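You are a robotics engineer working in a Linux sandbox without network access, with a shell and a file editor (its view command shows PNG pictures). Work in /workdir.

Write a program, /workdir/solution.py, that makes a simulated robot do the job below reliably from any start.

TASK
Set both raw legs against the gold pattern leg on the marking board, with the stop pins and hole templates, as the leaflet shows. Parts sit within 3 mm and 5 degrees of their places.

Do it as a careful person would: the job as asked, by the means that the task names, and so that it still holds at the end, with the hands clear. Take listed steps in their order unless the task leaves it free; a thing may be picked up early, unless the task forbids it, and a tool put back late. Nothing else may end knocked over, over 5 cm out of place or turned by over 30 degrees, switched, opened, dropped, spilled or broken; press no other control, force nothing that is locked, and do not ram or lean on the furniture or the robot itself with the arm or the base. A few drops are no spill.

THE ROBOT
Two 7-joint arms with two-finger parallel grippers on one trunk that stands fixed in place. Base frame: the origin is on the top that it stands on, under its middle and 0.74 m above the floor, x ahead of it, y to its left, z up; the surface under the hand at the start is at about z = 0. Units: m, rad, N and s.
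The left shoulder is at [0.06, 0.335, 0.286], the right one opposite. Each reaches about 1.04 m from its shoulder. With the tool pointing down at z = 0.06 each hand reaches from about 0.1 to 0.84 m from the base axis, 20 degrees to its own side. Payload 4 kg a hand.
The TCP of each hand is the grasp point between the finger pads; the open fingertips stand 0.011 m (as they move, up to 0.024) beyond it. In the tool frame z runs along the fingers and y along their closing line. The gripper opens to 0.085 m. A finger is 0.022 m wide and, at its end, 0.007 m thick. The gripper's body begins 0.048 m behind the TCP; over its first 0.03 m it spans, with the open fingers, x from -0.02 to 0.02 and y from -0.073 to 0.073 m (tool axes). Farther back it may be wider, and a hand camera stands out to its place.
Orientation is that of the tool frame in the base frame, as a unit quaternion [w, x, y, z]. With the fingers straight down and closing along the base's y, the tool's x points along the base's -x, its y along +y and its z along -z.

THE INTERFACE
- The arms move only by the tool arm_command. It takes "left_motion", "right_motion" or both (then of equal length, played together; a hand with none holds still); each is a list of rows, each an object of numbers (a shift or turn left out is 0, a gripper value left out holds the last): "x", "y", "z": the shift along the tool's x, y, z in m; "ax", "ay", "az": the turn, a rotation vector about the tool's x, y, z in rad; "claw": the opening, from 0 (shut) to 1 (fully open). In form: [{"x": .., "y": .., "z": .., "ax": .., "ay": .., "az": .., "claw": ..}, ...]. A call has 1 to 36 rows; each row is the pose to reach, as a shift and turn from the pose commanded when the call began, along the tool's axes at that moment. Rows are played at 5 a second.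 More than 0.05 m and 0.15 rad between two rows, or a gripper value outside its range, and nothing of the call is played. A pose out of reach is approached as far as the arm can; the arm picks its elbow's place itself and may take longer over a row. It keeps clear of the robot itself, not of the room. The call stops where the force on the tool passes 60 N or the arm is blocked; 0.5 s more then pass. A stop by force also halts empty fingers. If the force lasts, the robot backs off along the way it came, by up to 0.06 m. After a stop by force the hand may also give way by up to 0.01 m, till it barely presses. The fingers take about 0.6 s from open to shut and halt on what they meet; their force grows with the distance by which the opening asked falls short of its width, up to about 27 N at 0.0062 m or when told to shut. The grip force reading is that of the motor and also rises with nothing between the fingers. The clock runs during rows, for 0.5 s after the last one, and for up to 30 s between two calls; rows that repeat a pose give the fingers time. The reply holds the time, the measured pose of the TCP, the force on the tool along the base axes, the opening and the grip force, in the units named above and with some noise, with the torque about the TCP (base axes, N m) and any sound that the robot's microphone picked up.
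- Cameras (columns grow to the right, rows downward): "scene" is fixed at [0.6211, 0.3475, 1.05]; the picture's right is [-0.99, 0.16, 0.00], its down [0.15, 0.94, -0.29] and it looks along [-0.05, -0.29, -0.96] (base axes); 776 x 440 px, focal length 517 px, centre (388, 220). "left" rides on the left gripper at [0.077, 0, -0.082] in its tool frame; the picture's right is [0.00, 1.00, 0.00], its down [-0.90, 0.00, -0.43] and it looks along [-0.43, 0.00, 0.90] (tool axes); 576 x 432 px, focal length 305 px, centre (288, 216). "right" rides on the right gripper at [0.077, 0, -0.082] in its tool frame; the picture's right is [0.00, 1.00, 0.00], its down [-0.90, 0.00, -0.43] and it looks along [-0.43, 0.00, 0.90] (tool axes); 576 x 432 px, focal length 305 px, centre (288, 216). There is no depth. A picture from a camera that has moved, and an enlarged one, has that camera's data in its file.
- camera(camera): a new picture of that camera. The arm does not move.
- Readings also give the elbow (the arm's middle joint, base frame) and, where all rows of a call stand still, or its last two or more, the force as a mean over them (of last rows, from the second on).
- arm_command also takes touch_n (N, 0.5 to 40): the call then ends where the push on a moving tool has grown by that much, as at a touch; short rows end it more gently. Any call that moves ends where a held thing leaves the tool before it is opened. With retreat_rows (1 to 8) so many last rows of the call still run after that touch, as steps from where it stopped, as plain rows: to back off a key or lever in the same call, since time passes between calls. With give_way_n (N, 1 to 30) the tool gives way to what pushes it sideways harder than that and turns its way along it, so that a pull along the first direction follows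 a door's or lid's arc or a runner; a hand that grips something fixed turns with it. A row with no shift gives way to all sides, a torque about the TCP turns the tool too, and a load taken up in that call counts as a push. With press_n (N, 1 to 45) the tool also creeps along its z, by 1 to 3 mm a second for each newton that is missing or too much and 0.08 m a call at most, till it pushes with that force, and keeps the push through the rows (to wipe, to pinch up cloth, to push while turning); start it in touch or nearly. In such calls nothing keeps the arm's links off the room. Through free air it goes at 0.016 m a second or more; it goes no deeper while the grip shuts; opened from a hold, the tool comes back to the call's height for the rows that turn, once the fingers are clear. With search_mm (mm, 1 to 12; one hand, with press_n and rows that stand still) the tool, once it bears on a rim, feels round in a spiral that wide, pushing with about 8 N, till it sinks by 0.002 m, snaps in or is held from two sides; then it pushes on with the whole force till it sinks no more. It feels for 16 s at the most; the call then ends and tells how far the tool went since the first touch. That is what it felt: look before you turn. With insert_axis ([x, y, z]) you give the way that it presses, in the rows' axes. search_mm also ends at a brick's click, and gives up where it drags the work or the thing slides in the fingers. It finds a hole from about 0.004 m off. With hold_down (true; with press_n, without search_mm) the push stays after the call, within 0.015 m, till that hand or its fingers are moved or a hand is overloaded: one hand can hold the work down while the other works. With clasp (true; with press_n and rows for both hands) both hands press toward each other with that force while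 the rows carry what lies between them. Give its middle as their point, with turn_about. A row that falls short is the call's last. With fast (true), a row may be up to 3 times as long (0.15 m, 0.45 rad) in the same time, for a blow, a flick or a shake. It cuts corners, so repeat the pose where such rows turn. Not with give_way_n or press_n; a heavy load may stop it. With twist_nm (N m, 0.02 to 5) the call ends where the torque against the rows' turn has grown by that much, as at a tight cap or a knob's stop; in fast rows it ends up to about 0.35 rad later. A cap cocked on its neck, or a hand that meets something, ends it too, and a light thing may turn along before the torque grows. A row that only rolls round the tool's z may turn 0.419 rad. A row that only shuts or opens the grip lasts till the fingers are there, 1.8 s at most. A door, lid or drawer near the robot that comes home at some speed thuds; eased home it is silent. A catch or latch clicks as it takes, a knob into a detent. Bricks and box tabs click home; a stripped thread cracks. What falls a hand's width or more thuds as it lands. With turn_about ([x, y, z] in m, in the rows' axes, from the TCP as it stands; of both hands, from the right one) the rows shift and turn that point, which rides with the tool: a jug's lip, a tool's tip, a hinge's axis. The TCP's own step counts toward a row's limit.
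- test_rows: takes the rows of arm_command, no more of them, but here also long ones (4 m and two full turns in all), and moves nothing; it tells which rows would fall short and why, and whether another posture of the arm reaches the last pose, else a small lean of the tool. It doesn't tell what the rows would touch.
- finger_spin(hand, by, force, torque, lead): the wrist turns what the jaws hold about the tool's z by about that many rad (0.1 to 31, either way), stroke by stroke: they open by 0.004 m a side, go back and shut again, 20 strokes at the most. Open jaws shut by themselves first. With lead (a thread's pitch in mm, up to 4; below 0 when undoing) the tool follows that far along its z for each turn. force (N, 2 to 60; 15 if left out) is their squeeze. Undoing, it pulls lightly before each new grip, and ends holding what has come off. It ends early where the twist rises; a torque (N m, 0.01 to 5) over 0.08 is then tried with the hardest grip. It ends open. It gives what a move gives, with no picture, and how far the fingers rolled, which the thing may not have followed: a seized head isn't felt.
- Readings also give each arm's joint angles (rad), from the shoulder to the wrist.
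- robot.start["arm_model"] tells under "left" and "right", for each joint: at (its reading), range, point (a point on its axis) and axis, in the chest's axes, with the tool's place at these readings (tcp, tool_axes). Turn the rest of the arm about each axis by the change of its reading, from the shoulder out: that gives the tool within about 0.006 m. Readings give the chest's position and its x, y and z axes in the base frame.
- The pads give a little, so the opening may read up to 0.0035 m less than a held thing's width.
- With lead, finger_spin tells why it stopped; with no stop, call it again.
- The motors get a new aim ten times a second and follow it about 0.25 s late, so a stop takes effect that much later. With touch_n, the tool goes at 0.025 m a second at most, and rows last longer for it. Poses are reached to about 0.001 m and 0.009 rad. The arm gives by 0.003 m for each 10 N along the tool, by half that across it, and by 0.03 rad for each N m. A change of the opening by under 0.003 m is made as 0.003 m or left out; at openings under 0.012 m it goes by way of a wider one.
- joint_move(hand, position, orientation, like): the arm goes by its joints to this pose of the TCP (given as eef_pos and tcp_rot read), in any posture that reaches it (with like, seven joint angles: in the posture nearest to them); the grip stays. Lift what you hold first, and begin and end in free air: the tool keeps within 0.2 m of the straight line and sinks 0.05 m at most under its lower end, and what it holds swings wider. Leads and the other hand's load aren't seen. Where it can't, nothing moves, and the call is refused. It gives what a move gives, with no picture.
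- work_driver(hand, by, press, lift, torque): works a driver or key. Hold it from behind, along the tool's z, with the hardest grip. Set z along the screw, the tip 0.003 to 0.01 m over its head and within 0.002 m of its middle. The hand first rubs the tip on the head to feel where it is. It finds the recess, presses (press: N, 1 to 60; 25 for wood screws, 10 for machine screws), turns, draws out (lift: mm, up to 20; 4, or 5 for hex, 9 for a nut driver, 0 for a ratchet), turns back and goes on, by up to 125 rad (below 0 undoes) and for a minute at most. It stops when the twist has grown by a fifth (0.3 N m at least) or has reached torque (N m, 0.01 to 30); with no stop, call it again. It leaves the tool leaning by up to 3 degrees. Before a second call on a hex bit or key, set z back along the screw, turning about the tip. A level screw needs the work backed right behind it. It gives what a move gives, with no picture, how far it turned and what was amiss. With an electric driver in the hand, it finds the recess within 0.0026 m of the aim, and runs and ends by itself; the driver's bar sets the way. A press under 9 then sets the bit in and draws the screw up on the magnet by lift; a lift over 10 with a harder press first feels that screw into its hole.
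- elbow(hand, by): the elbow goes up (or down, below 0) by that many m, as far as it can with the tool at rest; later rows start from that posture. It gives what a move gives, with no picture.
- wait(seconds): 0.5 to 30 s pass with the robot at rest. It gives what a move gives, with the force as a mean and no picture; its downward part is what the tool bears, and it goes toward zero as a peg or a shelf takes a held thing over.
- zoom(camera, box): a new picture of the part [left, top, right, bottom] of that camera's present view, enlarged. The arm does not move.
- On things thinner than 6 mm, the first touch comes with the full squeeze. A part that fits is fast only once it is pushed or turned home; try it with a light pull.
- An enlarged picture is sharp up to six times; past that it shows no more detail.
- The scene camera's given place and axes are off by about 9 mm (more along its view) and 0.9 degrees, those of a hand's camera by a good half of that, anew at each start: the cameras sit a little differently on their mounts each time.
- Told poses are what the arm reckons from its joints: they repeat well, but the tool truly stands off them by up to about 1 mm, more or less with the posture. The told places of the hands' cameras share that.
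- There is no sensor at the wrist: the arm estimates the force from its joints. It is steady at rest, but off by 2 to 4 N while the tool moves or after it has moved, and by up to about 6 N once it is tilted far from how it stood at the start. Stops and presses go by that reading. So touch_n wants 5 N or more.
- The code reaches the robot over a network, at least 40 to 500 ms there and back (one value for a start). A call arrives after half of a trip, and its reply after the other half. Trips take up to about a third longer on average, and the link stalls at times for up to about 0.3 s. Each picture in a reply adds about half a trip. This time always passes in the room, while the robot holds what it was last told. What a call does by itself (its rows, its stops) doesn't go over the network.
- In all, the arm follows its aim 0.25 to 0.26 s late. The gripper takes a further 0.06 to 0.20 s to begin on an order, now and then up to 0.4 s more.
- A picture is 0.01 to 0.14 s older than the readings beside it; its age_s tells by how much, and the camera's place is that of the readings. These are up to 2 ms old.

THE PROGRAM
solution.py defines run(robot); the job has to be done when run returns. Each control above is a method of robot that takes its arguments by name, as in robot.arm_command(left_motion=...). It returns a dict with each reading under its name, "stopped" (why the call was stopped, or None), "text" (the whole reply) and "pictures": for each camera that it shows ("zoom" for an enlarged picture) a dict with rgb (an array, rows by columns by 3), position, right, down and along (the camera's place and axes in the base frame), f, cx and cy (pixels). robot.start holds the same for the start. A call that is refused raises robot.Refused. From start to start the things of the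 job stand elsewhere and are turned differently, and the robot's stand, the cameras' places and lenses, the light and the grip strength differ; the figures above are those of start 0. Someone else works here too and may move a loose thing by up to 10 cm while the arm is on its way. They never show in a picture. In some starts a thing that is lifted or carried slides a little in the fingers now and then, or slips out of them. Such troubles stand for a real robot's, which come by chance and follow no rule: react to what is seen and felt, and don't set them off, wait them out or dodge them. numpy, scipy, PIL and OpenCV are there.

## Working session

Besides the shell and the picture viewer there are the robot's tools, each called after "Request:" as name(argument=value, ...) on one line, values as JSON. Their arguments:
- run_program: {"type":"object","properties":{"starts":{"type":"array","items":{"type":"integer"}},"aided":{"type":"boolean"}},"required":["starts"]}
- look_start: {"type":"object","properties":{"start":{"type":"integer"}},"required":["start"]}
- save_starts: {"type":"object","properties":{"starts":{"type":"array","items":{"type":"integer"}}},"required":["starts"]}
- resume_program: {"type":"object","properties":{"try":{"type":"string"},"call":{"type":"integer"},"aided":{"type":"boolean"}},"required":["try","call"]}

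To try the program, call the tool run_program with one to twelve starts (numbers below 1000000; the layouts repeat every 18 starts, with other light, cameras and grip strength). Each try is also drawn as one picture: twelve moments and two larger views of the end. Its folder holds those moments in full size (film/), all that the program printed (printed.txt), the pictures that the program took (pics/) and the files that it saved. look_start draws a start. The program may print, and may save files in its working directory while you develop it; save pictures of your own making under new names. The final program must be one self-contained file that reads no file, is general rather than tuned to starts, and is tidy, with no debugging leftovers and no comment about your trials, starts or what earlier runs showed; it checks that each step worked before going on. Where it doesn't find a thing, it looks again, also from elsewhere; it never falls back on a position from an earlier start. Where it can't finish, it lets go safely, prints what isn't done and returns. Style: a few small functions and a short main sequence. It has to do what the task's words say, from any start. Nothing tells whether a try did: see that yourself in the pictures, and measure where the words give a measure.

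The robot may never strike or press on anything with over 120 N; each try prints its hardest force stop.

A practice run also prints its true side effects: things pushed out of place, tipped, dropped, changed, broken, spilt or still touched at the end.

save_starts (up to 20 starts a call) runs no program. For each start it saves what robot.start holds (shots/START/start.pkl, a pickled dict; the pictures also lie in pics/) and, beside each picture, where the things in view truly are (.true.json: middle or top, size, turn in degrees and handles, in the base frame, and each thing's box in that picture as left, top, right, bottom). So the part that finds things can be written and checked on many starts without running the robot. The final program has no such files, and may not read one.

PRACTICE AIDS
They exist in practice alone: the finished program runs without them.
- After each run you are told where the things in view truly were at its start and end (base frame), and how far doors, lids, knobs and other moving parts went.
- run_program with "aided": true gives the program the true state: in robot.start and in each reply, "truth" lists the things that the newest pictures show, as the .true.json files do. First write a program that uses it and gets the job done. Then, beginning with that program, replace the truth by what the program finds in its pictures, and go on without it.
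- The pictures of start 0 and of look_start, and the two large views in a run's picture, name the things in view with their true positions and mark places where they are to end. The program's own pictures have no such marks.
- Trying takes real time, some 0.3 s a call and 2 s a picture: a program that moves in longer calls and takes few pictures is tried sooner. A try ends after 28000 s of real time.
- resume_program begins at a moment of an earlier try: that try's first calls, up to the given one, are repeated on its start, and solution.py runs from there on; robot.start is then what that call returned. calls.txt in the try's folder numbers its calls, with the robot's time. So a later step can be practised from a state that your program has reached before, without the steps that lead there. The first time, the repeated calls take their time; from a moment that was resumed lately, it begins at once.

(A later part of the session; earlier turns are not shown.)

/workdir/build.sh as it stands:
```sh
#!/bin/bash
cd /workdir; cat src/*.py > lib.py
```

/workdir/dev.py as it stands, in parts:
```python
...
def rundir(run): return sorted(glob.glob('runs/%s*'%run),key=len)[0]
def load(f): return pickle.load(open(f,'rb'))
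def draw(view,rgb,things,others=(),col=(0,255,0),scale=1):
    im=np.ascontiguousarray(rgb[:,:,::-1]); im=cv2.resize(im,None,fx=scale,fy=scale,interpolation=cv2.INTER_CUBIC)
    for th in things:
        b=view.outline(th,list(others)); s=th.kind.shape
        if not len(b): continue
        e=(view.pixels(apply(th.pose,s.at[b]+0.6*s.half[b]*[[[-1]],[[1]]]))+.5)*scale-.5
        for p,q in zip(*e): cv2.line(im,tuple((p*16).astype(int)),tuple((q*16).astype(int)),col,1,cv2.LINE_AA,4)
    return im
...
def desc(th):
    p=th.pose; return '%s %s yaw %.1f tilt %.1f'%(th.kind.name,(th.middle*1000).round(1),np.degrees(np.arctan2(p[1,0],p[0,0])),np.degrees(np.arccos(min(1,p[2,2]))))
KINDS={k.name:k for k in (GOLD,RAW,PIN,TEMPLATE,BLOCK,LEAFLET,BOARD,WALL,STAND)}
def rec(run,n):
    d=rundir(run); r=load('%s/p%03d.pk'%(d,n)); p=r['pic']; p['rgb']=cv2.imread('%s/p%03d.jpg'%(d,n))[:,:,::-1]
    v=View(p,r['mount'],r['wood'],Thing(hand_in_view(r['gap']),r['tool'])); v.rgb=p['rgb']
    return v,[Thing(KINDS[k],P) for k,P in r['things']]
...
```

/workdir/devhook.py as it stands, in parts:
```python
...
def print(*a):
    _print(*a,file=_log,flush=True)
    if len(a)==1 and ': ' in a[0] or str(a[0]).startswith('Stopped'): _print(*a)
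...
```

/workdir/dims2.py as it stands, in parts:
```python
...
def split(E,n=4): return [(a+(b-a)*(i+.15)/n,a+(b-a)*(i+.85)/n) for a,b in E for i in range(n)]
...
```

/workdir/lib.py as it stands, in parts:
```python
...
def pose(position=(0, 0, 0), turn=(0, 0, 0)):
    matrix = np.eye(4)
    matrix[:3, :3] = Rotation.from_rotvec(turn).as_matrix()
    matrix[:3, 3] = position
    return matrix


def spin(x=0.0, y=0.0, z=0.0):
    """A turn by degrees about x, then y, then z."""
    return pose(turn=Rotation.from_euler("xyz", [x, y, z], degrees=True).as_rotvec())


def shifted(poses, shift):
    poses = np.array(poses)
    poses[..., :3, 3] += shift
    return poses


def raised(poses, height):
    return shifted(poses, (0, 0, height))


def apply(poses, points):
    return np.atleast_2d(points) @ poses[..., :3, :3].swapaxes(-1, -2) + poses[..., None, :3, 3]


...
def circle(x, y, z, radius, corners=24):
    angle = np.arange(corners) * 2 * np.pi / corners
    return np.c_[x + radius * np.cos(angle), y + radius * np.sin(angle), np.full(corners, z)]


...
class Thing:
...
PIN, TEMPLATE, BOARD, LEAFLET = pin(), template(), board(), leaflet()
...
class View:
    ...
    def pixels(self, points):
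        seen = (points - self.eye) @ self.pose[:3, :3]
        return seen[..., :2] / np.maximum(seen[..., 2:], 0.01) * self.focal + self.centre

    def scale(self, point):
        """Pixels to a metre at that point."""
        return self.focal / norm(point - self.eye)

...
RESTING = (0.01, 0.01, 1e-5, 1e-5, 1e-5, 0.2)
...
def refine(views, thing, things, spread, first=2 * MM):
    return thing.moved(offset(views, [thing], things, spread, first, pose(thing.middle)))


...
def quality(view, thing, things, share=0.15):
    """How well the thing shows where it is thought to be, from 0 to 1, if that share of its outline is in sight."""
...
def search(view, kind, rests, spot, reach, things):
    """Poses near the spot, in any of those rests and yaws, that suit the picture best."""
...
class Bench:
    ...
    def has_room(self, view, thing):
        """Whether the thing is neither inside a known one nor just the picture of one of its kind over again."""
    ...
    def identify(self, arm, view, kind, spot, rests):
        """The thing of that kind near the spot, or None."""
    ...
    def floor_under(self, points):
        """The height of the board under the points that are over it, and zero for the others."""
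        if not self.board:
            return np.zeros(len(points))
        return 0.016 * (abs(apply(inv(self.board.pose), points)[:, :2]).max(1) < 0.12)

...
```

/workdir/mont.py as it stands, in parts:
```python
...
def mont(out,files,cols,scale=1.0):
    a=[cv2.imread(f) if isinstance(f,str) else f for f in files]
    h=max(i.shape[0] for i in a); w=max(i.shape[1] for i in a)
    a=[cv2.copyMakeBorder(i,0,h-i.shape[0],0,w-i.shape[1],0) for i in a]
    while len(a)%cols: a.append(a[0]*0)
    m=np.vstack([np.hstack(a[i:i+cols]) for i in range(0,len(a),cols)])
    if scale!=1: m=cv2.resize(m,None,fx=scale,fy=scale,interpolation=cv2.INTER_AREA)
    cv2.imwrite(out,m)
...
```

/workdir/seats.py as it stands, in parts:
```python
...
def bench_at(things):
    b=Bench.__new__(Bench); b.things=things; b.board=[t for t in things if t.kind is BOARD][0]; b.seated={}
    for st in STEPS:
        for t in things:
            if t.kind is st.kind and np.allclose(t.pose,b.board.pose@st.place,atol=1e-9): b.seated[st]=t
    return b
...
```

```bash
cd /workdir && grep "raw leg\|^calib" runs/032_start92/log.txt | grep -v " no \|SEAT" | head -24 | cut -c1-210; echo; grep "stop pin" runs/032_start92/log.txt | grep "OK\|FALSE" | head -8| cut -c1-210; echo; grep "stop pin" runs/032_start86/log.txt | grep "OK\|FALSE" | head -8| cut -c1-210; echo; grep -B14 -A6 "SHORT #677" runs/032_start85/log.txt | cut -c1-220; echo;  grep -h "identify.* OK .*FALSE" runs/02[89]_*/log.txt runs/032_*/log.txt | grep -v leaflet | cut -c1-200
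```

```text
calib left [ 4.6  1.3 -4.1] [ 4.7  3.4 -3.7] marking board [ 294.8 -196.4   13. ] yaw 0.5 tilt 0.0 wood [4.5  0.12 0.23]
calib right [0.2 0.2 0.1] [-7.7  4.7  2.6] marking board [ 295.9 -194.9   13. ] yaw 0.7 tilt 0.0 wood [4.5  0.19 0.25]
    identify raw leg [419.   9.  15.] p36/37 OK raw leg [416.3  -2.4  88.9] yaw -144.3 tilt 0.0[TRUE err [ 1.  3. -0.] y-145 t0] [0.76 0.76 0.76 0.26]
    identify raw leg [261. 241.  15.] p36/38 OK raw leg [248.1 251.6  88.9] yaw 74.4 tilt 0.0[FALSE err [-17.   5.  -0.] y74 t0] [0.63 0.52 0.43 0.39]
calib left [ 5.   1.1 -4.7] [ 4.1  2.9 -6. ] marking board [ 294.8 -196.3   13. ] yaw 0.6 tilt 0.0 wood [4.5  0.12 0.23]
calib right [ 2.3 -0.4 -0.7] [-9.   0.3 11.6] marking board [ 295.9 -194.7   13. ] yaw 0.1 tilt 0.0 wood [4.5  0.19 0.25]
    locate ok raw leg [415.2  -4.6  88.9] yaw -144.8 tilt 0.0 [-1.  -2.2 -0. ] mm [ 0.  -0.  -0.6] deg p67:0.79 [TRUE err [ 0.  0. -0.] y-145 t0]
CHOOSE left raw leg direct left raw leg [415.2  -4.6  88.9] yaw -144.8 tilt 0.0 cost 5.6 tilt 15/15 w16 cpu 0.2
    locate ok raw leg [415.   -6.5  88.9] yaw -144.8 tilt 0.0 [-0.2 -1.9 -0. ] mm [0. 0. 0.] deg p68:0.78 p69:0.65 [TRUE err [-0. -1. -0.] y-145 t0]
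    locate ok raw leg [414.4  -7.2  88.9] yaw -144.6 tilt 0.0 [-0.6 -0.8 -0. ] mm [0.  0.  0.2] deg p70:0.72 p71:0.60 [TRUE err [-1. -2. -0.] y-145 t0]
CHOOSE far raw leg direct right raw leg [248.1 251.6  88.9] yaw 74.4 tilt 0.0 cost 6.9 tilt 15/15 w16 cpu 0.4
    locate ok raw leg [250.9 252.2  88.9] yaw 73.4 tilt 0.0 [ 2.8  0.5 -0. ] mm [ 0. -0. -1.] deg p81:0.51 p82:0.48 [FALSE err [-14.   5.  -0.] y74 t0]
    locate ok raw leg [250.7 252.2  88.9] yaw 73.4 tilt 0.0 [-0.2  0.  -0. ] mm [ 0.  -0.   0.1] deg p83:0.48 p84:0.48 [FALSE err [-14.   5.  -0.] y74 t0]
  !! take the fingers missed the raw leg p83:0.48 p84:0.48
Trying again: the fingers missed the raw leg
    identify raw leg [265. 239.  15.] p88/89 OK raw leg [264.8 245.9  88.9] yaw 74.1 tilt 0.0[TRUE err [-0. -1. -0.] y74 t0] [0.82 0.82 0.82 0.8 ]
    locate ok raw leg [263.4 245.2  88.9] yaw 74.4 tilt 0.0 [-1.4 -0.7 -0. ] mm [ 0.  -0.   0.3] deg p90:0.63 [TRUE err [-2. -2. -0.] y74 t0]
CHOOSE far raw leg direct left raw leg [263.4 245.2  88.9] yaw 74.4 tilt 0.0 cost 7.9 tilt 0/0 w16 cpu 0.3
    locate ok raw leg [264.2 245.7  88.9] yaw 74.0 tilt 0.0 [ 0.9  0.5 -0. ] mm [ 0.  -0.  -0.4] deg p91:0.60 p92:0.77 [TRUE err [-1. -1. -0.] y74 t0]
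    locate ok raw leg [263.9 245.6  88.9] yaw 74.0 tilt 0.0 [-0.4 -0.1 -0. ] mm [ 0. -0. -0.] deg p93:0.60 p94:0.77 [TRUE err [-1. -1. -0.] y74 t0]

    identify stop pin [ 372. -537.   15.] p11/17 OK stop pin [ 373.7 -531.9   28. ] yaw -178.6 tilt 0.0[TRUE err [ 5. -2.  0.] y33 t0] [0.65 0.65 0.64 0.64]
    identify stop pin [ 187. -421.   15.] p42/45 OK stop pin [ 206.  -407.8    8. ] yaw -94.5 tilt 90.0[FALSE err [ 26.  18. -20.] y-127 t0] [0.67 0.67 0.67 0.67]
    identify stop pin [ 152. -441.   15.] p125/128 OK stop pin [ 179.6 -426.    27.1] yaw 18.3 tilt 1.3[TRUE err [-0. -0. -1.] y-127 t0] [0.69 0.54 0.53 0.53]

    identify stop pin [ 602. -164.   15.] p11/19 OK stop pin [ 604.5 -173.2   28. ] yaw 14.4 tilt 0.0[FALSE err [328. 164.   0.] y119 t0] [0.49 0.49 0.46 0.46]
    identify stop pin [ 608. -203.   15.] p11/20 OK stop pin [ 602.7 -195.8   28. ] yaw 13.4 tilt 0.0[FALSE err [326. 141.  -0.] y119 t0] [0.49 0.48 0.47 0.47]
    locate LOST stop pin [ 604.5 -173.2   28. ] yaw 14.4 tilt 0.0 [0. 0. 0.] mm [0. 0. 0.] deg p21:0.45 [FALSE err [328. 164.   0.] y119 t0]
    locate LOST stop pin [ 604.5 -173.2   28. ] yaw 14.4 tilt 0.0 [0. 0. 0.] mm [0. 0. 0.] deg p22:0.35 [FALSE err [328. 164.   0.] y119 t0]
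    locate ok stop pin [ 603.1 -197.    28. ] yaw 13.5 tilt 0.0 [ 0.4 -1.2  0. ] mm [-0.   0.   0.1] deg p21:0.51 [FALSE err [326. 140.   0.] y119 t0]
    identify stop pin [ 270. -331.   15.] p25/34 OK stop pin [ 274.3 -338.3   28. ] yaw -173.1 tilt 0.0[TRUE err [-3. -1. -0.] y119 t0] [0.63 0.63 0.62 0.62]
    identify stop pin [ 173. -378.   30.] p116/118 OK stop pin [ 170.4 -390.    36. ] yaw -2.9 tilt 0.0[TRUE err [-2.  0.  0.] y-104 t0] [0.69 0.69 0.69 0.69]

SEAT far raw leg YES [ 0.3 -0.  -0.3] mm [-0.4 -0.4  0. ] deg p167:0 p170:0.82
SEAT left stop pin YES [ 0.3 -0.3  0.2] mm [0.1 0.2 0. ] deg p167:0 p171:0.72
SEAT far stop pin YES [-0.2  0.1  0. ] mm [-0.  0.  1.] deg p167:0 p172:0.71
  travel left [ 60. 641. 435.] tilt 0 elbow 5 j [-1.5 -0.   0.   1.5  0.   1.7  0. ] t 1180.2 call 659 cpu 0.3
  travel right [ 406. -204.  348.] tilt 0 elbow 8 j [ 0.3  0.1 -0.   1.6  0.   1.4 -0.7] t 1190.6 call 665 cpu 0.1
    locate ok pin block [ 281.8 -429.3   11. ] yaw -89.8 tilt 0.0 [-0.5 -0.7 -0. ] mm [0.  0.  0.6] deg p173:0.86 [TRUE err [ 2.  1. -0.] y-90 t0]
    locate ok hole template [ 339.1 -533.6   11. ] yaw -45.6 tilt 0.0 [-0.9 -0.6 -0. ] mm [-0.   0.  -0.9] deg p173:0.89 [TRUE err [ 2.  1. -0.] y-46 t0]
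    identify hole template [ 282. -131.   27.] p173/174 OK hole template [ 288.9 -138.9   27. ] yaw -132.4 tilt 0.0[TRUE err [-1.  1. -3.] y-133 t0] [0.92 0.92 0.92 0.92]
  travel right [ 262. -120.  320.] tilt 30 elbow 6 j [ 1.3  0.1 -0.   1.9  0.5  1.4 -2.1] t 1199.7 call 669 cpu 0.0
    locate ok pin block [ 282.2 -428.8   11. ] yaw -89.7 tilt 0.0 [ 0.4  0.6 -0. ] mm [ 0.  -0.   0.1] deg p175:0.88 [TRUE err [ 2.  1. -0.] y-90 t0]
    locate ok hole template [ 339.5 -533.1   11. ] yaw -45.3 tilt 0.0 [ 0.4  0.4 -0. ] mm [-0.   0.   0.3] deg p175:0.83 [TRUE err [ 2.  2. -0.] y-46 t0]
    locate ok hole template [ 290.9 -139.1   27.9] yaw -132.3 tilt 0.3 [ 2.  -0.2  0.9] mm [0.1 0.3 0.1] deg p175:0.90 [TRUE err [ 1.  1. -2.] y-133 t0]
CHOOSE near hole template detour to hole template [396.   38.2  11. ] yaw -122.0 tilt 0.0 right hole template [ 290.9 -139.1   27.9] yaw -132.3 tilt 0.3 cost 19.9 tilt 15/15 w18 cpu 4.3
      #671 [ 262.5 -119.6  320.5] F [1.1, 1.6, 0.8] gap 27.5 
      SHORT #677 [0.017 0.106] j [3.056, -0.988, 1.656, 1.918, 0.785, 1.473, 0.019] model [ 0.8   0.47  0.    1.92 -0.05  1.04 -0.97] time: 1218.6 left_eef_pos: [0.0602, 0.6407, 0.4355] left_tcp_rot: [0.0, 0.708, 0.706, 
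    REFUSED row 1 steps farther than a row can; nothing moved
  !! travel the arm did not get there 
Trying again: the arm did not get there
  travel right [ 320. -216.  321.] tilt 30 elbow 33 j [ 2.   0.1  2.2  2.  -0.5  1.4  2.1] t 1227.3 call 681 cpu 0.0
    locate ok hole template [ 289.9 -139.9   28.3] yaw -132.4 tilt 1.3 [-1.  -0.7  0.4] mm [-0.7  0.8 -0.1] deg p176:0.91 [TRUE err [-0.  0. -2.] y-133 t0]
CHOOSE near hole template direct left hole template [ 289.9 -139.9   28.3] yaw -132.4 tilt 1.3 cost 6.3 tilt 29/30 w42 cpu 0.1

    identify raw leg [948. -94.  15.] p52/54 OK raw leg [ 985.9 -143.5   47.8] yaw 113.7 tilt 90.0[FALSE err [ 21. -51. -41.] y-127 t0] [0.57 0.53 0.39 0.  ]
    identify stop pin [ 214. -362.   15.] p18/21 OK stop pin [ 195.6 -377.1    8. ] yaw 23.3 tilt 90.0[FALSE err [-23. -18. -20.] y149 t0] [0.57 0.57 0.   0.  ]
    identify stop pin [ 250. -434.   15.] p19/23 OK stop pin [ 231.7 -463.8    8. ] yaw 59.2 tilt 90.0[FALSE err [-13. -25. -20.] y159 t0] [0.49 0.48 0.   0.  ]
    identify stop pin [ 137. -368.   15.] p21/27 OK stop pin [ 116.8 -377.1    8. ] yaw 176.2 tilt 90.0[FALSE err [-27. -15. -20.] y101 t0] [0.53 0.52 0.   0.  ]
    identify stop pin [499. 156.  15.] p20/27 OK stop pin [506.5 168.7   8. ] yaw -132.7 tilt 90.0[FALSE err [319. 246. -20.] y83 t0] [0.45 0.44 0.42 0.33]
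    identify stop pin [ 217. -459.   15.] p22/24 OK stop pin [ 221.2 -457.1    8. ] yaw -145.6 tilt 90.0[FALSE err [-22. -21. -20.] y-98 t0] [0.47 0.46 0.4  0.4 ]
    identify stop pin [ 322. -344.   15.] p11/14 OK stop pin [ 322.9 -341.9    8. ] yaw -133.3 tilt 90.0[FALSE err [-19. -24. -20.] y-93 t0] [0.49 0.47 0.33 0.28]
    identify stop pin [ 195. -420.   15.] p35/41 OK stop pin [ 205.2 -410.7    8. ] yaw -142.8 tilt 90.0[FALSE err [ 25.  15. -20.] y-127 t0] [0.66 0.66 0.66 0.66]
    identify stop pin [557. -66.  15.] p11/18 OK stop pin [558.9 -75.9  28. ] yaw 8.4 tilt 0.0[FALSE err [309. 113.   0.] y111 t0] [0.49 0.49 0.48 0.48]
    identify stop pin [ 560. -108.   15.] p11/19 OK stop pin [ 553.9 -103.3   28. ] yaw 179.7 tilt 0.0[FALSE err [304.  86.  -0.] y111 t0] [0.47 0.47 0.47 0.47]
    identify stop pin [564. -67.  15.] p20/27 OK stop pin [562.4 -74.   28. ] yaw 14.2 tilt 0.0[FALSE err [312. 115.   0.] y111 t0] [0.49 0.46 0.45 0.36]
    identify raw leg [ 556. -104.   15.] p92/94 OK raw leg [596.6 -92.5  47.8] yaw -18.9 tilt 90.0[FALSE err [ 260. -127.  -41.] y-123 t0] [0.62 0.44 0.35 0.06]
    identify stop pin [ 602. -164.   15.] p11/19 OK stop pin [ 604.5 -173.2   28. ] yaw 14.4 tilt 0.0[FALSE err [328. 164.   0.] y119 t0] [0.49 0.49 0.46 0.46]
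    identify stop pin [ 608. -203.   15.] p11/20 OK stop pin [ 602.7 -195.8   28. ] yaw 13.4 tilt 0.0[FALSE err [326. 141.  -0.] y119 t0] [0.49 0.48 0.47 0.47]
    identify pin block [ 195. -323.   11.] p43/48 OK pin block [ 179.6 -352.8   11. ] yaw -103.4 tilt 0.0[FALSE err [ 2. 13. -0.] y-104 t0] [0.47 0.47 0.47 0.47]
    identify raw leg [563. -34.  15.] p109/111 OK raw leg [547.3 -78.2  88.9] yaw -89.7 tilt 0.0[FALSE err [230.  62.  -4.] y85 t52] [0.63 0.59 0.56 0.56]
    identify raw leg [261. 241.  15.] p36/38 OK raw leg [248.1 251.6  88.9] yaw 74.4 tilt 0.0[FALSE err [-17.   5.  -0.] y74 t0] [0.63 0.52 0.43 0.39]
    identify stop pin [ 187. -421.   15.] p42/45 OK stop pin [ 206.  -407.8    8. ] yaw -94.5 tilt 90.0[FALSE err [ 26.  18. -20.] y-127 t0] [0.67 0.67 0.67 0.67]
```

```bash
cd /workdir && sed -n 1,25p seats.py; cat > idev2.py <<'EOF'
"""python3 idev2.py part tag [kinds]: replay all identify calls with the current lib"""
from seats import *
class Arm0:
    def __init__(s,v): s.v=v
    def close_up(s,*a): return s.v
def cases(dirs):
    for d in dirs:
        run=os.path.basename(d); cal=0
        for l in open(d+'/log.txt'):
            cal+=l.startswith('calib')
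            m=re.match(r' +identify (.*?) \[([^\]]*)\] p(\d+)/(\d+)',l)
            if not m or m[1] in ('marking board',): continue
            yield run,KINDS[m[1]],np.array(m[2].split(),float)/1000,int(m[4]),cal>2,l
def one(run,kind,spot,n,thorough):
    d=rundir(run); v,th=rec(run,n); b=bench_at(th); b.thorough=thorough
    T=[t for t in load('%s/p%03d.pk'%(d,n))['truth'] or [] if t['name']==kind.name and 'centre' in t]
    T=[t for t in T if all(norm(o.middle-t['centre'])>0.012 for o in th if o.kind is kind)]
    px=[norm(v.pixels(np.array(t['centre'])*(1,1,.6))-v.pixels(spot))/v.scale(spot) for t in T]
    there=bool(px) and min(px)<kind.shape.radius*0.9
    rests=[pose((0,0,0.008))] if kind is PIN and 0.029<spot[2]<0.0305 else kind.rests
    x=b.identify(Arm0(v),v,kind,spot,rests)
    r='none' if x is None else 'true' if T and min(norm(x.middle-t['centre']) for t in T)<(0.011 if kind is not LEAFLET else .03) else 'false'
    return there,r,x and quality(v,x,b.things,0.5),x,v,b
if __name__=='__main__':
    out={}
    for run,kind,spot,n,thorough,l in cases(sorted(glob.glob('runs/02[89]_*')+glob.glob('runs/03[12]_*'))[int(sys.argv[1])::2]):
        if len(sys.argv)>3 and not any(k in kind.name for k in sys.argv[3:]): continue
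        t=time.process_time(); out[run,n]=(kind.name,)+one(run,kind,spot,n,thorough)[:3]+(time.process_time()-t,)
    pickle.dump(out,open('id_%s_%s.pk'%(sys.argv[2],sys.argv[1]),'wb'))
EOF
cat > idrep.py <<'EOF'
import pickle,sys,collections,numpy as np
def L(t):
    d={}
    for k in '01': d.update(pickle.load(open('id_%s_%s.pk'%(t,k),'rb')))
    return d
D=[L(t) for t in sys.argv[1:]]
for t,d in zip(sys.argv[1:],D):
    print(t)
    for k in sorted({v[0] for v in d.values()}):
        V=[v for v in d.values() if v[0]==k]; c=collections.Counter(v[2] if v[2]!='none' else 'missed' if v[1] else 'none' for v in V)
        print('  %-17s'%k,dict(sorted(c.items())),'true q',np.round(np.percentile([v[3] for v in V if v[2]=='true'],[0,5,20,50]),2),'false q',np.round(sorted(v[3] for v in V if v[2]=='false'),2),'%.1fs'%np.mean([v[4] for v in V]))
if len(D)==2:
    for k in D[1]:
        if k in D[0] and D[0][k][2]!=D[1][k][2]: print(k,D[0][k][0],D[0][k][2],'->',D[1][k][2])
EOF
cat > idrun.sh <<'EOF'
#!/bin/bash
cd /workdir; ./build.sh; t=$1; shift
OMP_NUM_THREADS=1 python3 idev2.py 0 $t "$@" & OMP_NUM_THREADS=1 python3 idev2.py 1 $t "$@"; wait
EOF
chmod +x idrun.sh; time ./idrun.sh base; python3 idrep.py base
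```

```text
from dev import *
import re,os,sys
def events(runs):
    for d in runs:
        run=os.path.basename(d)
        for l in open(d+'/log.txt'):
            m=re.match(r'SEAT (.*) (YES|NO) .* p(\d+):[\d.]+ p(\d+):[\d.]+',l)
            if m: yield run,m[1],m[2]=='YES',int(m[3]),int(m[4])
def truth_of(run,n,part):
    T=load('%s/p%03d.pk'%(rundir(run),n))['truth'] or []
    c=[t for t in T if t['name']==part.kind.name and 'centre' in t]
    if not c: return None
    t=min(c,key=lambda t:norm(t['centre']-part.middle)); e=(np.array(t['centre'])-part.middle)*1000
    yaw=np.degrees(np.arctan2(part.pose[1,0],part.pose[0,0])); dy=(t['yaw']-yaw+180)%360-180 if part.kind is not PIN else 0
    return e,dy,t['tilt']
def bench_at(things):
    b=Bench.__new__(Bench); b.things=things; b.board=[t for t in things if t.kind is BOARD][0]; b.seated={}
    for st in STEPS:
        for t in things:
            if t.kind is st.kind and np.allclose(t.pose,b.board.pose@st.place,atol=1e-9): b.seated[st]=t
    return b
if __name__=='__main__':
    runs=sorted(glob.glob('runs/02[67]_*'))[int(sys.argv[1])::2]; out=[]
    for run,name,yes,n0,n1 in events(runs):
        v0,th=rec(run,n0); v1,th=rec(run,n1); b=bench_at(th); st=[s for s in STEPS if s.name==name][0]
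base
  gold pattern leg  {'missed': 3, 'none': 1, 'true': 50} true q [0.55 0.58 0.68 0.75] false q [] 1.6s
  hole template     {'missed': 4, 'none': 7, 'true': 131} true q [0.69 0.77 0.82 0.87] false q [] 2.1s
  leaflet           {'missed': 3, 'none': 3, 'true': 35} true q [0.5  0.63 0.78 0.87] false q [] 0.4s
  pin block         {'false': 16, 'missed': 1, 'none': 153, 'true': 20} true q [0.57 0.57 0.59 0.71] false q [0.48 0.53 0.58 0.58 0.6  0.6  0.61 0.62 0.62 0.64 0.64 0.65 0.65 0.65
 0.7  0.77] 0.4s
  raw leg           {'false': 5, 'missed': 14, 'none': 83, 'true': 103} true q [0.58 0.61 0.66 0.73] false q [0.6  0.62 0.63 0.64 0.76] 1.5s
  stop pin          {'false': 15, 'missed': 5, 'none': 449, 'true': 85} true q [0.5  0.58 0.61 0.64] false q [0.45 0.47 0.47 0.49 0.51 0.51 0.51 0.52 0.52 0.53 0.53 0.53 0.55 0.57
 0.58] 0.4s
real	9m32.815s
user	16m53.761s
sys	0m13.689s
```

```bash
cd /workdir && cat > idshow.py <<'EOF'
from idev2 import *
tag,kind,what=sys.argv[1:4]
D={}
for k in '01': D.update(pickle.load(open('id_%s_%s.pk'%(tag,k),'rb')))
sel=[k for k,v in D.items() if kind in v[0] and (v[2] if v[2]!='none' else 'missed' if v[1] else 'none') in what.split(',')]
C={(c[0],c[3]):c for c in cases([rundir(r) for r in sorted({k[0] for k in sel})])}
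ims=[]
for k in sel[:24]:
    run,kd,spot,n,th,l=C[k]; there,r,q,x,v,b=one(run,kd,spot,n,th)
    im=draw(v,v.rgb,[x] if x else [],b.things); p=v.pixels(spot).astype(int); cv2.circle(im,tuple(map(int,p)),5,(255,0,255),2)
    im=cv2.resize(im,(384,288),interpolation=cv2.INTER_AREA)
    ims.append(txt(im,'%s p%d %s %s'%(run[:3]+'_'+run[9:],n,'%.2f'%q if q else 'none','T' if th else '')))
mont('v/a.png',ims,4)
EOF
OMP_NUM_THREADS=1 python3 idshow.py base "stop pin" false,missed
```

```text
(no output)
```

View /workdir/v/a.png

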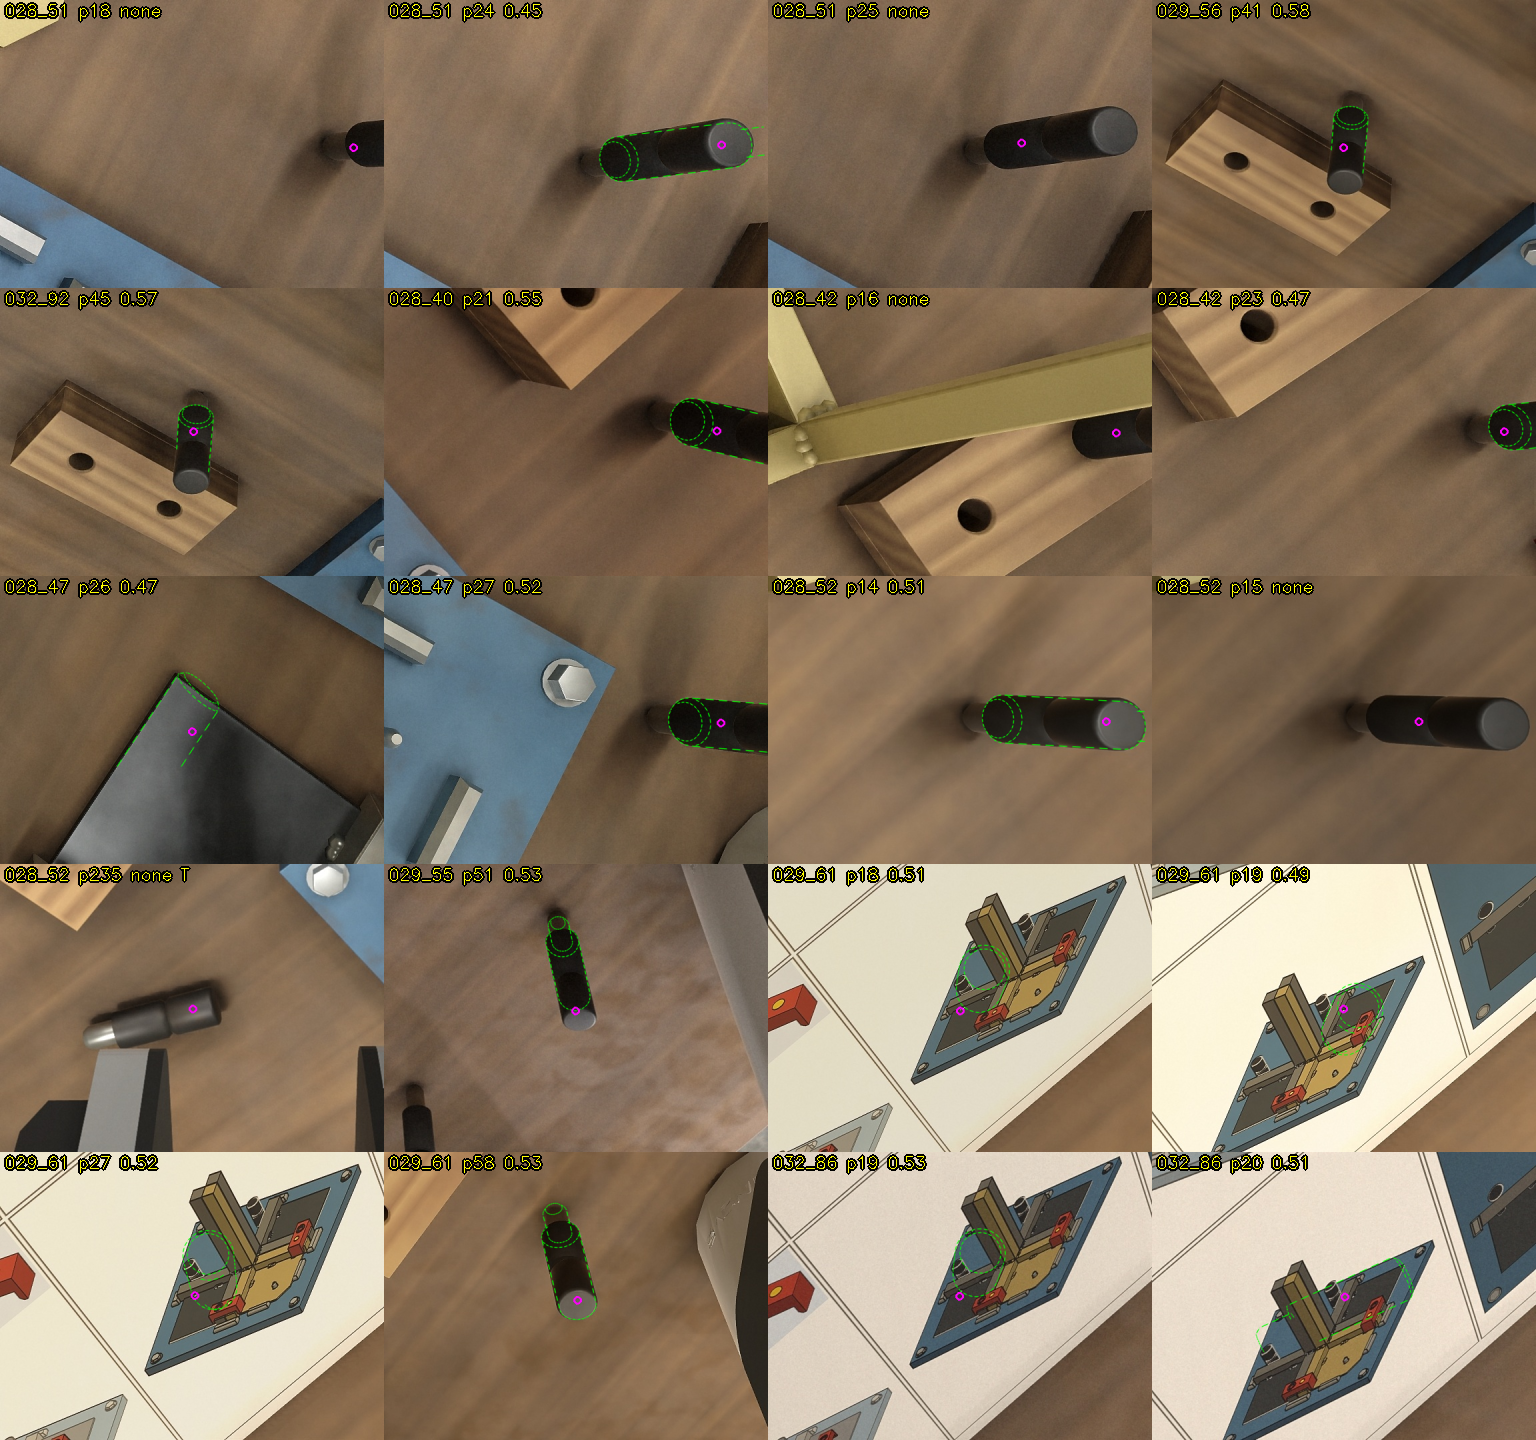

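```bash
cd /workdir && OMP_NUM_THREADS=1 python3 idshow.py base "le" false,missed
```

```text
(no output)
```

View /workdir/v/a.png

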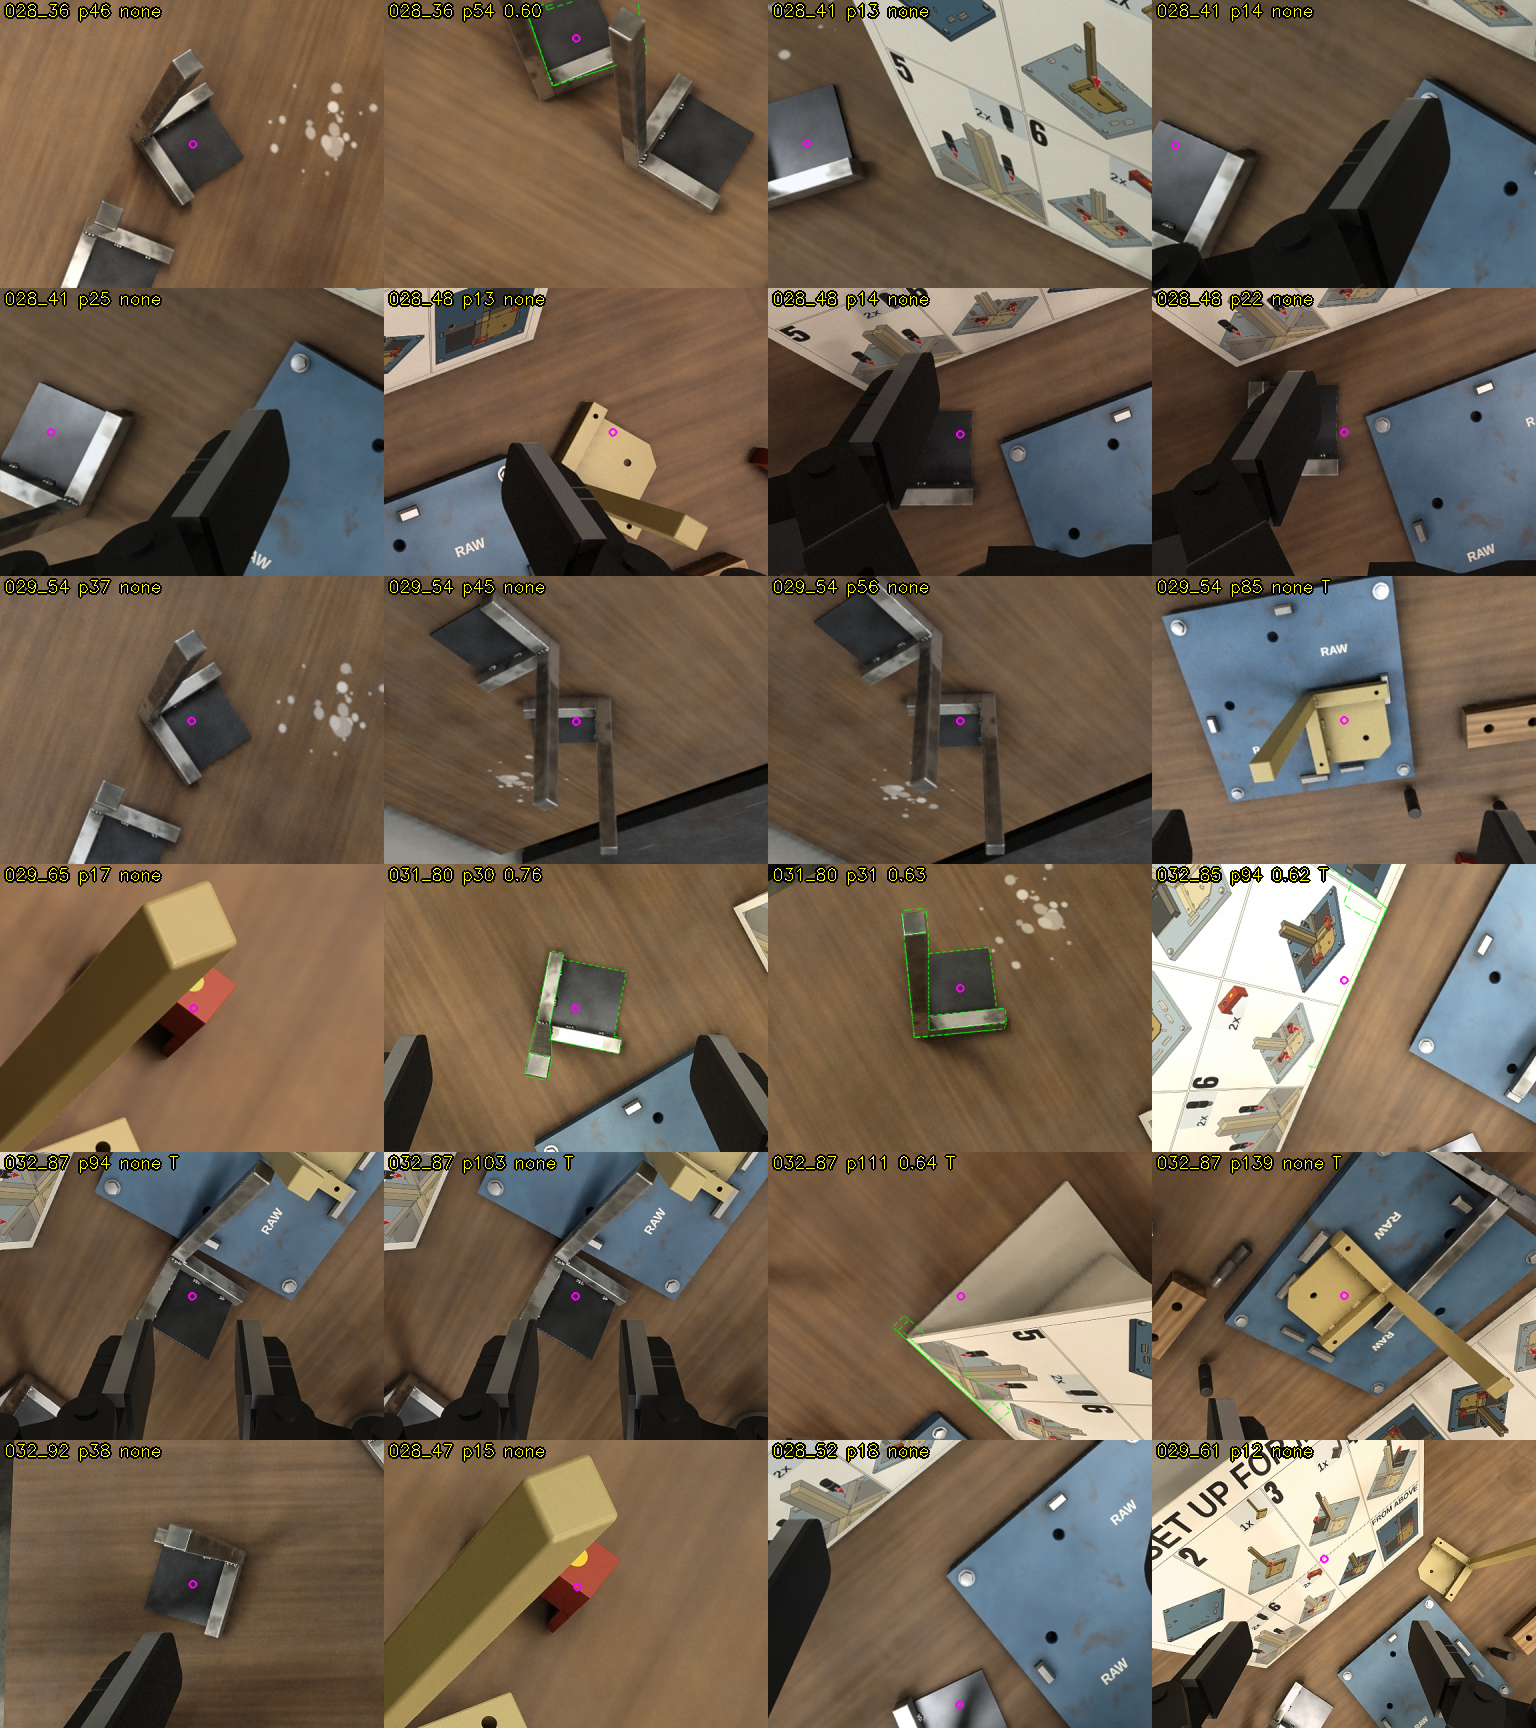

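```bash
cd /workdir && cat > idwhy.py <<'EOF'
from idev2 import *
ims=[]
for run,n in [('028_start36',46),('029_start54',37),('029_start54',45),('032_start92',38),('029_start54',85),('032_start87',139),('029_start61',12),('032_start86',12)]:
    c=[c for c in cases([rundir(run)]) if c[3]==n][0]; _,kind,spot,n,th,l=c
    v,things=rec(run,n); b=bench_at(things)
    T=[t for t in load('%s/p%03d.pk'%(rundir(run),n))['truth'] if t['name']==kind.name]
    t=min(T,key=lambda t:norm(t['centre'][:2]-spot[:2]))
    P=spin(z=t['yaw']+(90 if kind is LEAFLET else 0)); P=shifted(P,t['centre']-apply(P,kind.shape.middle)[0]); tr=Thing(kind,P)
    r=refine([v],tr,things,RESTING,0.005)
    reach=0.012+kind.shape.radius/3
    cand,step=search(v,kind,raised(kind.rests,b.floor_under(spot[None])[0]),spot,reach,things)
    print(run,n,l.strip()[-40:],'true',desc(tr),'tilt',t['tilt'],'q %.2f'%quality(v,r,things,0.5),'off spot',((apply(r.pose,kind.shape.balance)[0]-spot)*1000).round(),'reach %.0f'%(reach*1000),'room',b.has_room(v,r))
    for x in cand[:5]: print('     ',desc(x),'%.2f'%quality(v,refine([v],x,things,RESTING,step),things,0.5))
    ims.append(txt(draw(v,v.rgb,[r],things),run+' %d'%n))
mont('v/a.png',ims,3)
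EOF
OMP_NUM_THREADS=1 python3 idwhy.py
```

```text
028_start36 46 2.  15.] p44/46 no [0.41 0.41 0.29 0.23] true raw leg [965. -93.  89.] yaw -127.0 tilt 0.0 tilt 0 q 0.63 off spot [-2. 30. 22.] reach 49 room True
      raw leg [ 959.7 -105.1   88.9] yaw -126.2 tilt 0.0 0.41
      raw leg [967.  -98.6  88.9] yaw -112.5 tilt 0.0 0.23
      raw leg [ 957.3 -105.4   88.9] yaw -130.8 tilt 0.0 0.28
      raw leg [ 962.2 -104.6   88.9] yaw -121.6 tilt 0.0 0.41
      raw leg [960.1 -99.5  88.9] yaw -117.1 tilt 0.0 0.22
029_start54 37 3.  15.] p35/37 no [0.53 0.53 0.53 0.34] true raw leg [965. -93.  89.] yaw -127.0 tilt 0.0 tilt 0 q 0.68 off spot [-2. 21. 22.] reach 49 room True
      raw leg [ 959.7 -105.1   88.9] yaw -126.2 tilt 0.0 0.51
      raw leg [ 957.3 -105.3   88.9] yaw -130.8 tilt 0.0 0.51
      raw leg [ 962.2 -104.6   88.9] yaw -121.6 tilt 0.0 0.33
      raw leg [ 954.8 -109.9   88.9] yaw -135.4 tilt 0.0 0.31
      raw leg [973.7 -97.5  88.9] yaw -107.9 tilt 0.0 0.17
029_start54 45 1.  15.] p43/45 no [0.41 0.37 0.37 0.36] true raw leg [965. -93.  89.] yaw -127.0 tilt 0.0 tilt 0 q 0.35 off spot [ 7.  9. 22.] reach 49 room True
      raw leg [966.6 -93.1  88.9] yaw -126.2 tilt 0.0 0.35
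      raw leg [964.1 -93.3  88.9] yaw -130.8 tilt 0.0 0.35
      raw leg [961.6 -97.9  88.9] yaw -135.4 tilt 0.0 0.35
      raw leg [969.1 -92.6  88.9] yaw -121.6 tilt 0.0 0.39
      raw leg [954.7 -97.8  88.9] yaw -140.0 tilt 0.0 0.35
032_start92 38   5.  -0.] y74 t0] [0.63 0.52 0.43 0.39] true raw leg [265. 247.  89.] yaw 74.0 tilt 0.0 tilt 0 q 0.74 off spot [ 18. -21.  22.] reach 49 room True
      raw leg [248.4 253.8  88.9] yaw 77.9 tilt 0.0 0.42
      raw leg [246.1 255.   88.9] yaw 73.3 tilt 0.0 0.37
      raw leg [252.8 251.7  88.9] yaw 68.8 tilt 0.0 0.51
      raw leg [208.5 263.2  47.8] yaw -16.2 tilt 90.0 0.47
      raw leg [266.  247.   88.9] yaw -16.2 tilt 0.0 0.26
029_start54 85 6.  31.] p84/85 no [0.44 0.39 0.36 0.3 ] true gold pattern leg [509.  30. 113.] yaw 91.0 tilt 0.0 tilt 8 q 0.21 off spot [ 23. -17.  30.] reach 49 room True
      gold pattern leg [508.5  35.4 104.9] yaw 0.0 tilt 0.0 0.25
      gold pattern leg [509.4  38.9 104.9] yaw -2.5 tilt 0.0 0.13
      gold pattern leg [502.2  39.2 104.9] yaw 91.7 tilt 0.0 0.18
      gold pattern leg [504.1  41.  104.9] yaw 87.1 tilt 0.0 0.28
      gold pattern leg [492.7  42.7 104.9] yaw 82.5 tilt 0.0 0.28
032_start87 139   31.] p137/139 no [0.48 0.46 0.37 0.35] true gold pattern leg [ 299. -258.  111.] yaw 169.0 tilt 0.0 tilt 8 q 0.10 off spot [19. 24. 28.] reach 49 room True
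      gold pattern leg [ 345.1 -278.    63.8] yaw 169.6 tilt 90.0 0.40
      gold pattern leg [ 347.5 -278.7   63.8] yaw 174.2 tilt 90.0 0.26
      gold pattern leg [ 300.2 -271.1  104.9] yaw 174.2 tilt 0.0 0.31
      gold pattern leg [ 298.6 -269.1  104.9] yaw 169.6 tilt 0.0 0.30
      gold pattern leg [ 302.  -269.3  104.9] yaw -103.3 tilt 0.0 0.24
029_start61 12 8.  15.] p11/12 no [0.31 0.29 0.21 0.17] true leaflet [609. -33. 133.] yaw 0.0 tilt 0.0 tilt 0 q 0.00 off spot [22. 18. 74.] reach 101 room True
      leaflet [617.2 -31.6 132.5] yaw 0.0 tilt 0.0 0.00
      leaflet [617.3 -43.7 132.5] yaw 4.6 tilt 0.0 0.00
      leaflet [617.3 -20.2 132.5] yaw -2.5 tilt 0.0 0.00
      leaflet [ 635.5 -142.1  132.5] yaw 55.0 tilt 0.0 0.18
      leaflet [649.7 -99.8 132.5] yaw 13.8 tilt 0.0 0.30
032_start86 12 .   15.] p11/12 no [0.34 0.31 0.18 0.14] true leaflet [ 659. -127.  133.] yaw 1.0 tilt 0.0 tilt 0 q 0.00 off spot [ 0. 22. 74.] reach 101 room True
      leaflet [ 663.  -134.   132.5] yaw 4.6 tilt 0.0 0.00
      leaflet [ 662.9 -121.9  132.5] yaw 0.0 tilt 0.0 0.00
      leaflet [ 652.3 -110.5  132.5] yaw -2.5 tilt 0.0 0.00
      leaflet [ 684.7 -190.1  132.5] yaw 13.8 tilt 0.0 0.31
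      leaflet [ 663.2 -146.1  132.5] yaw 9.2 tilt 0.0 0.00
```

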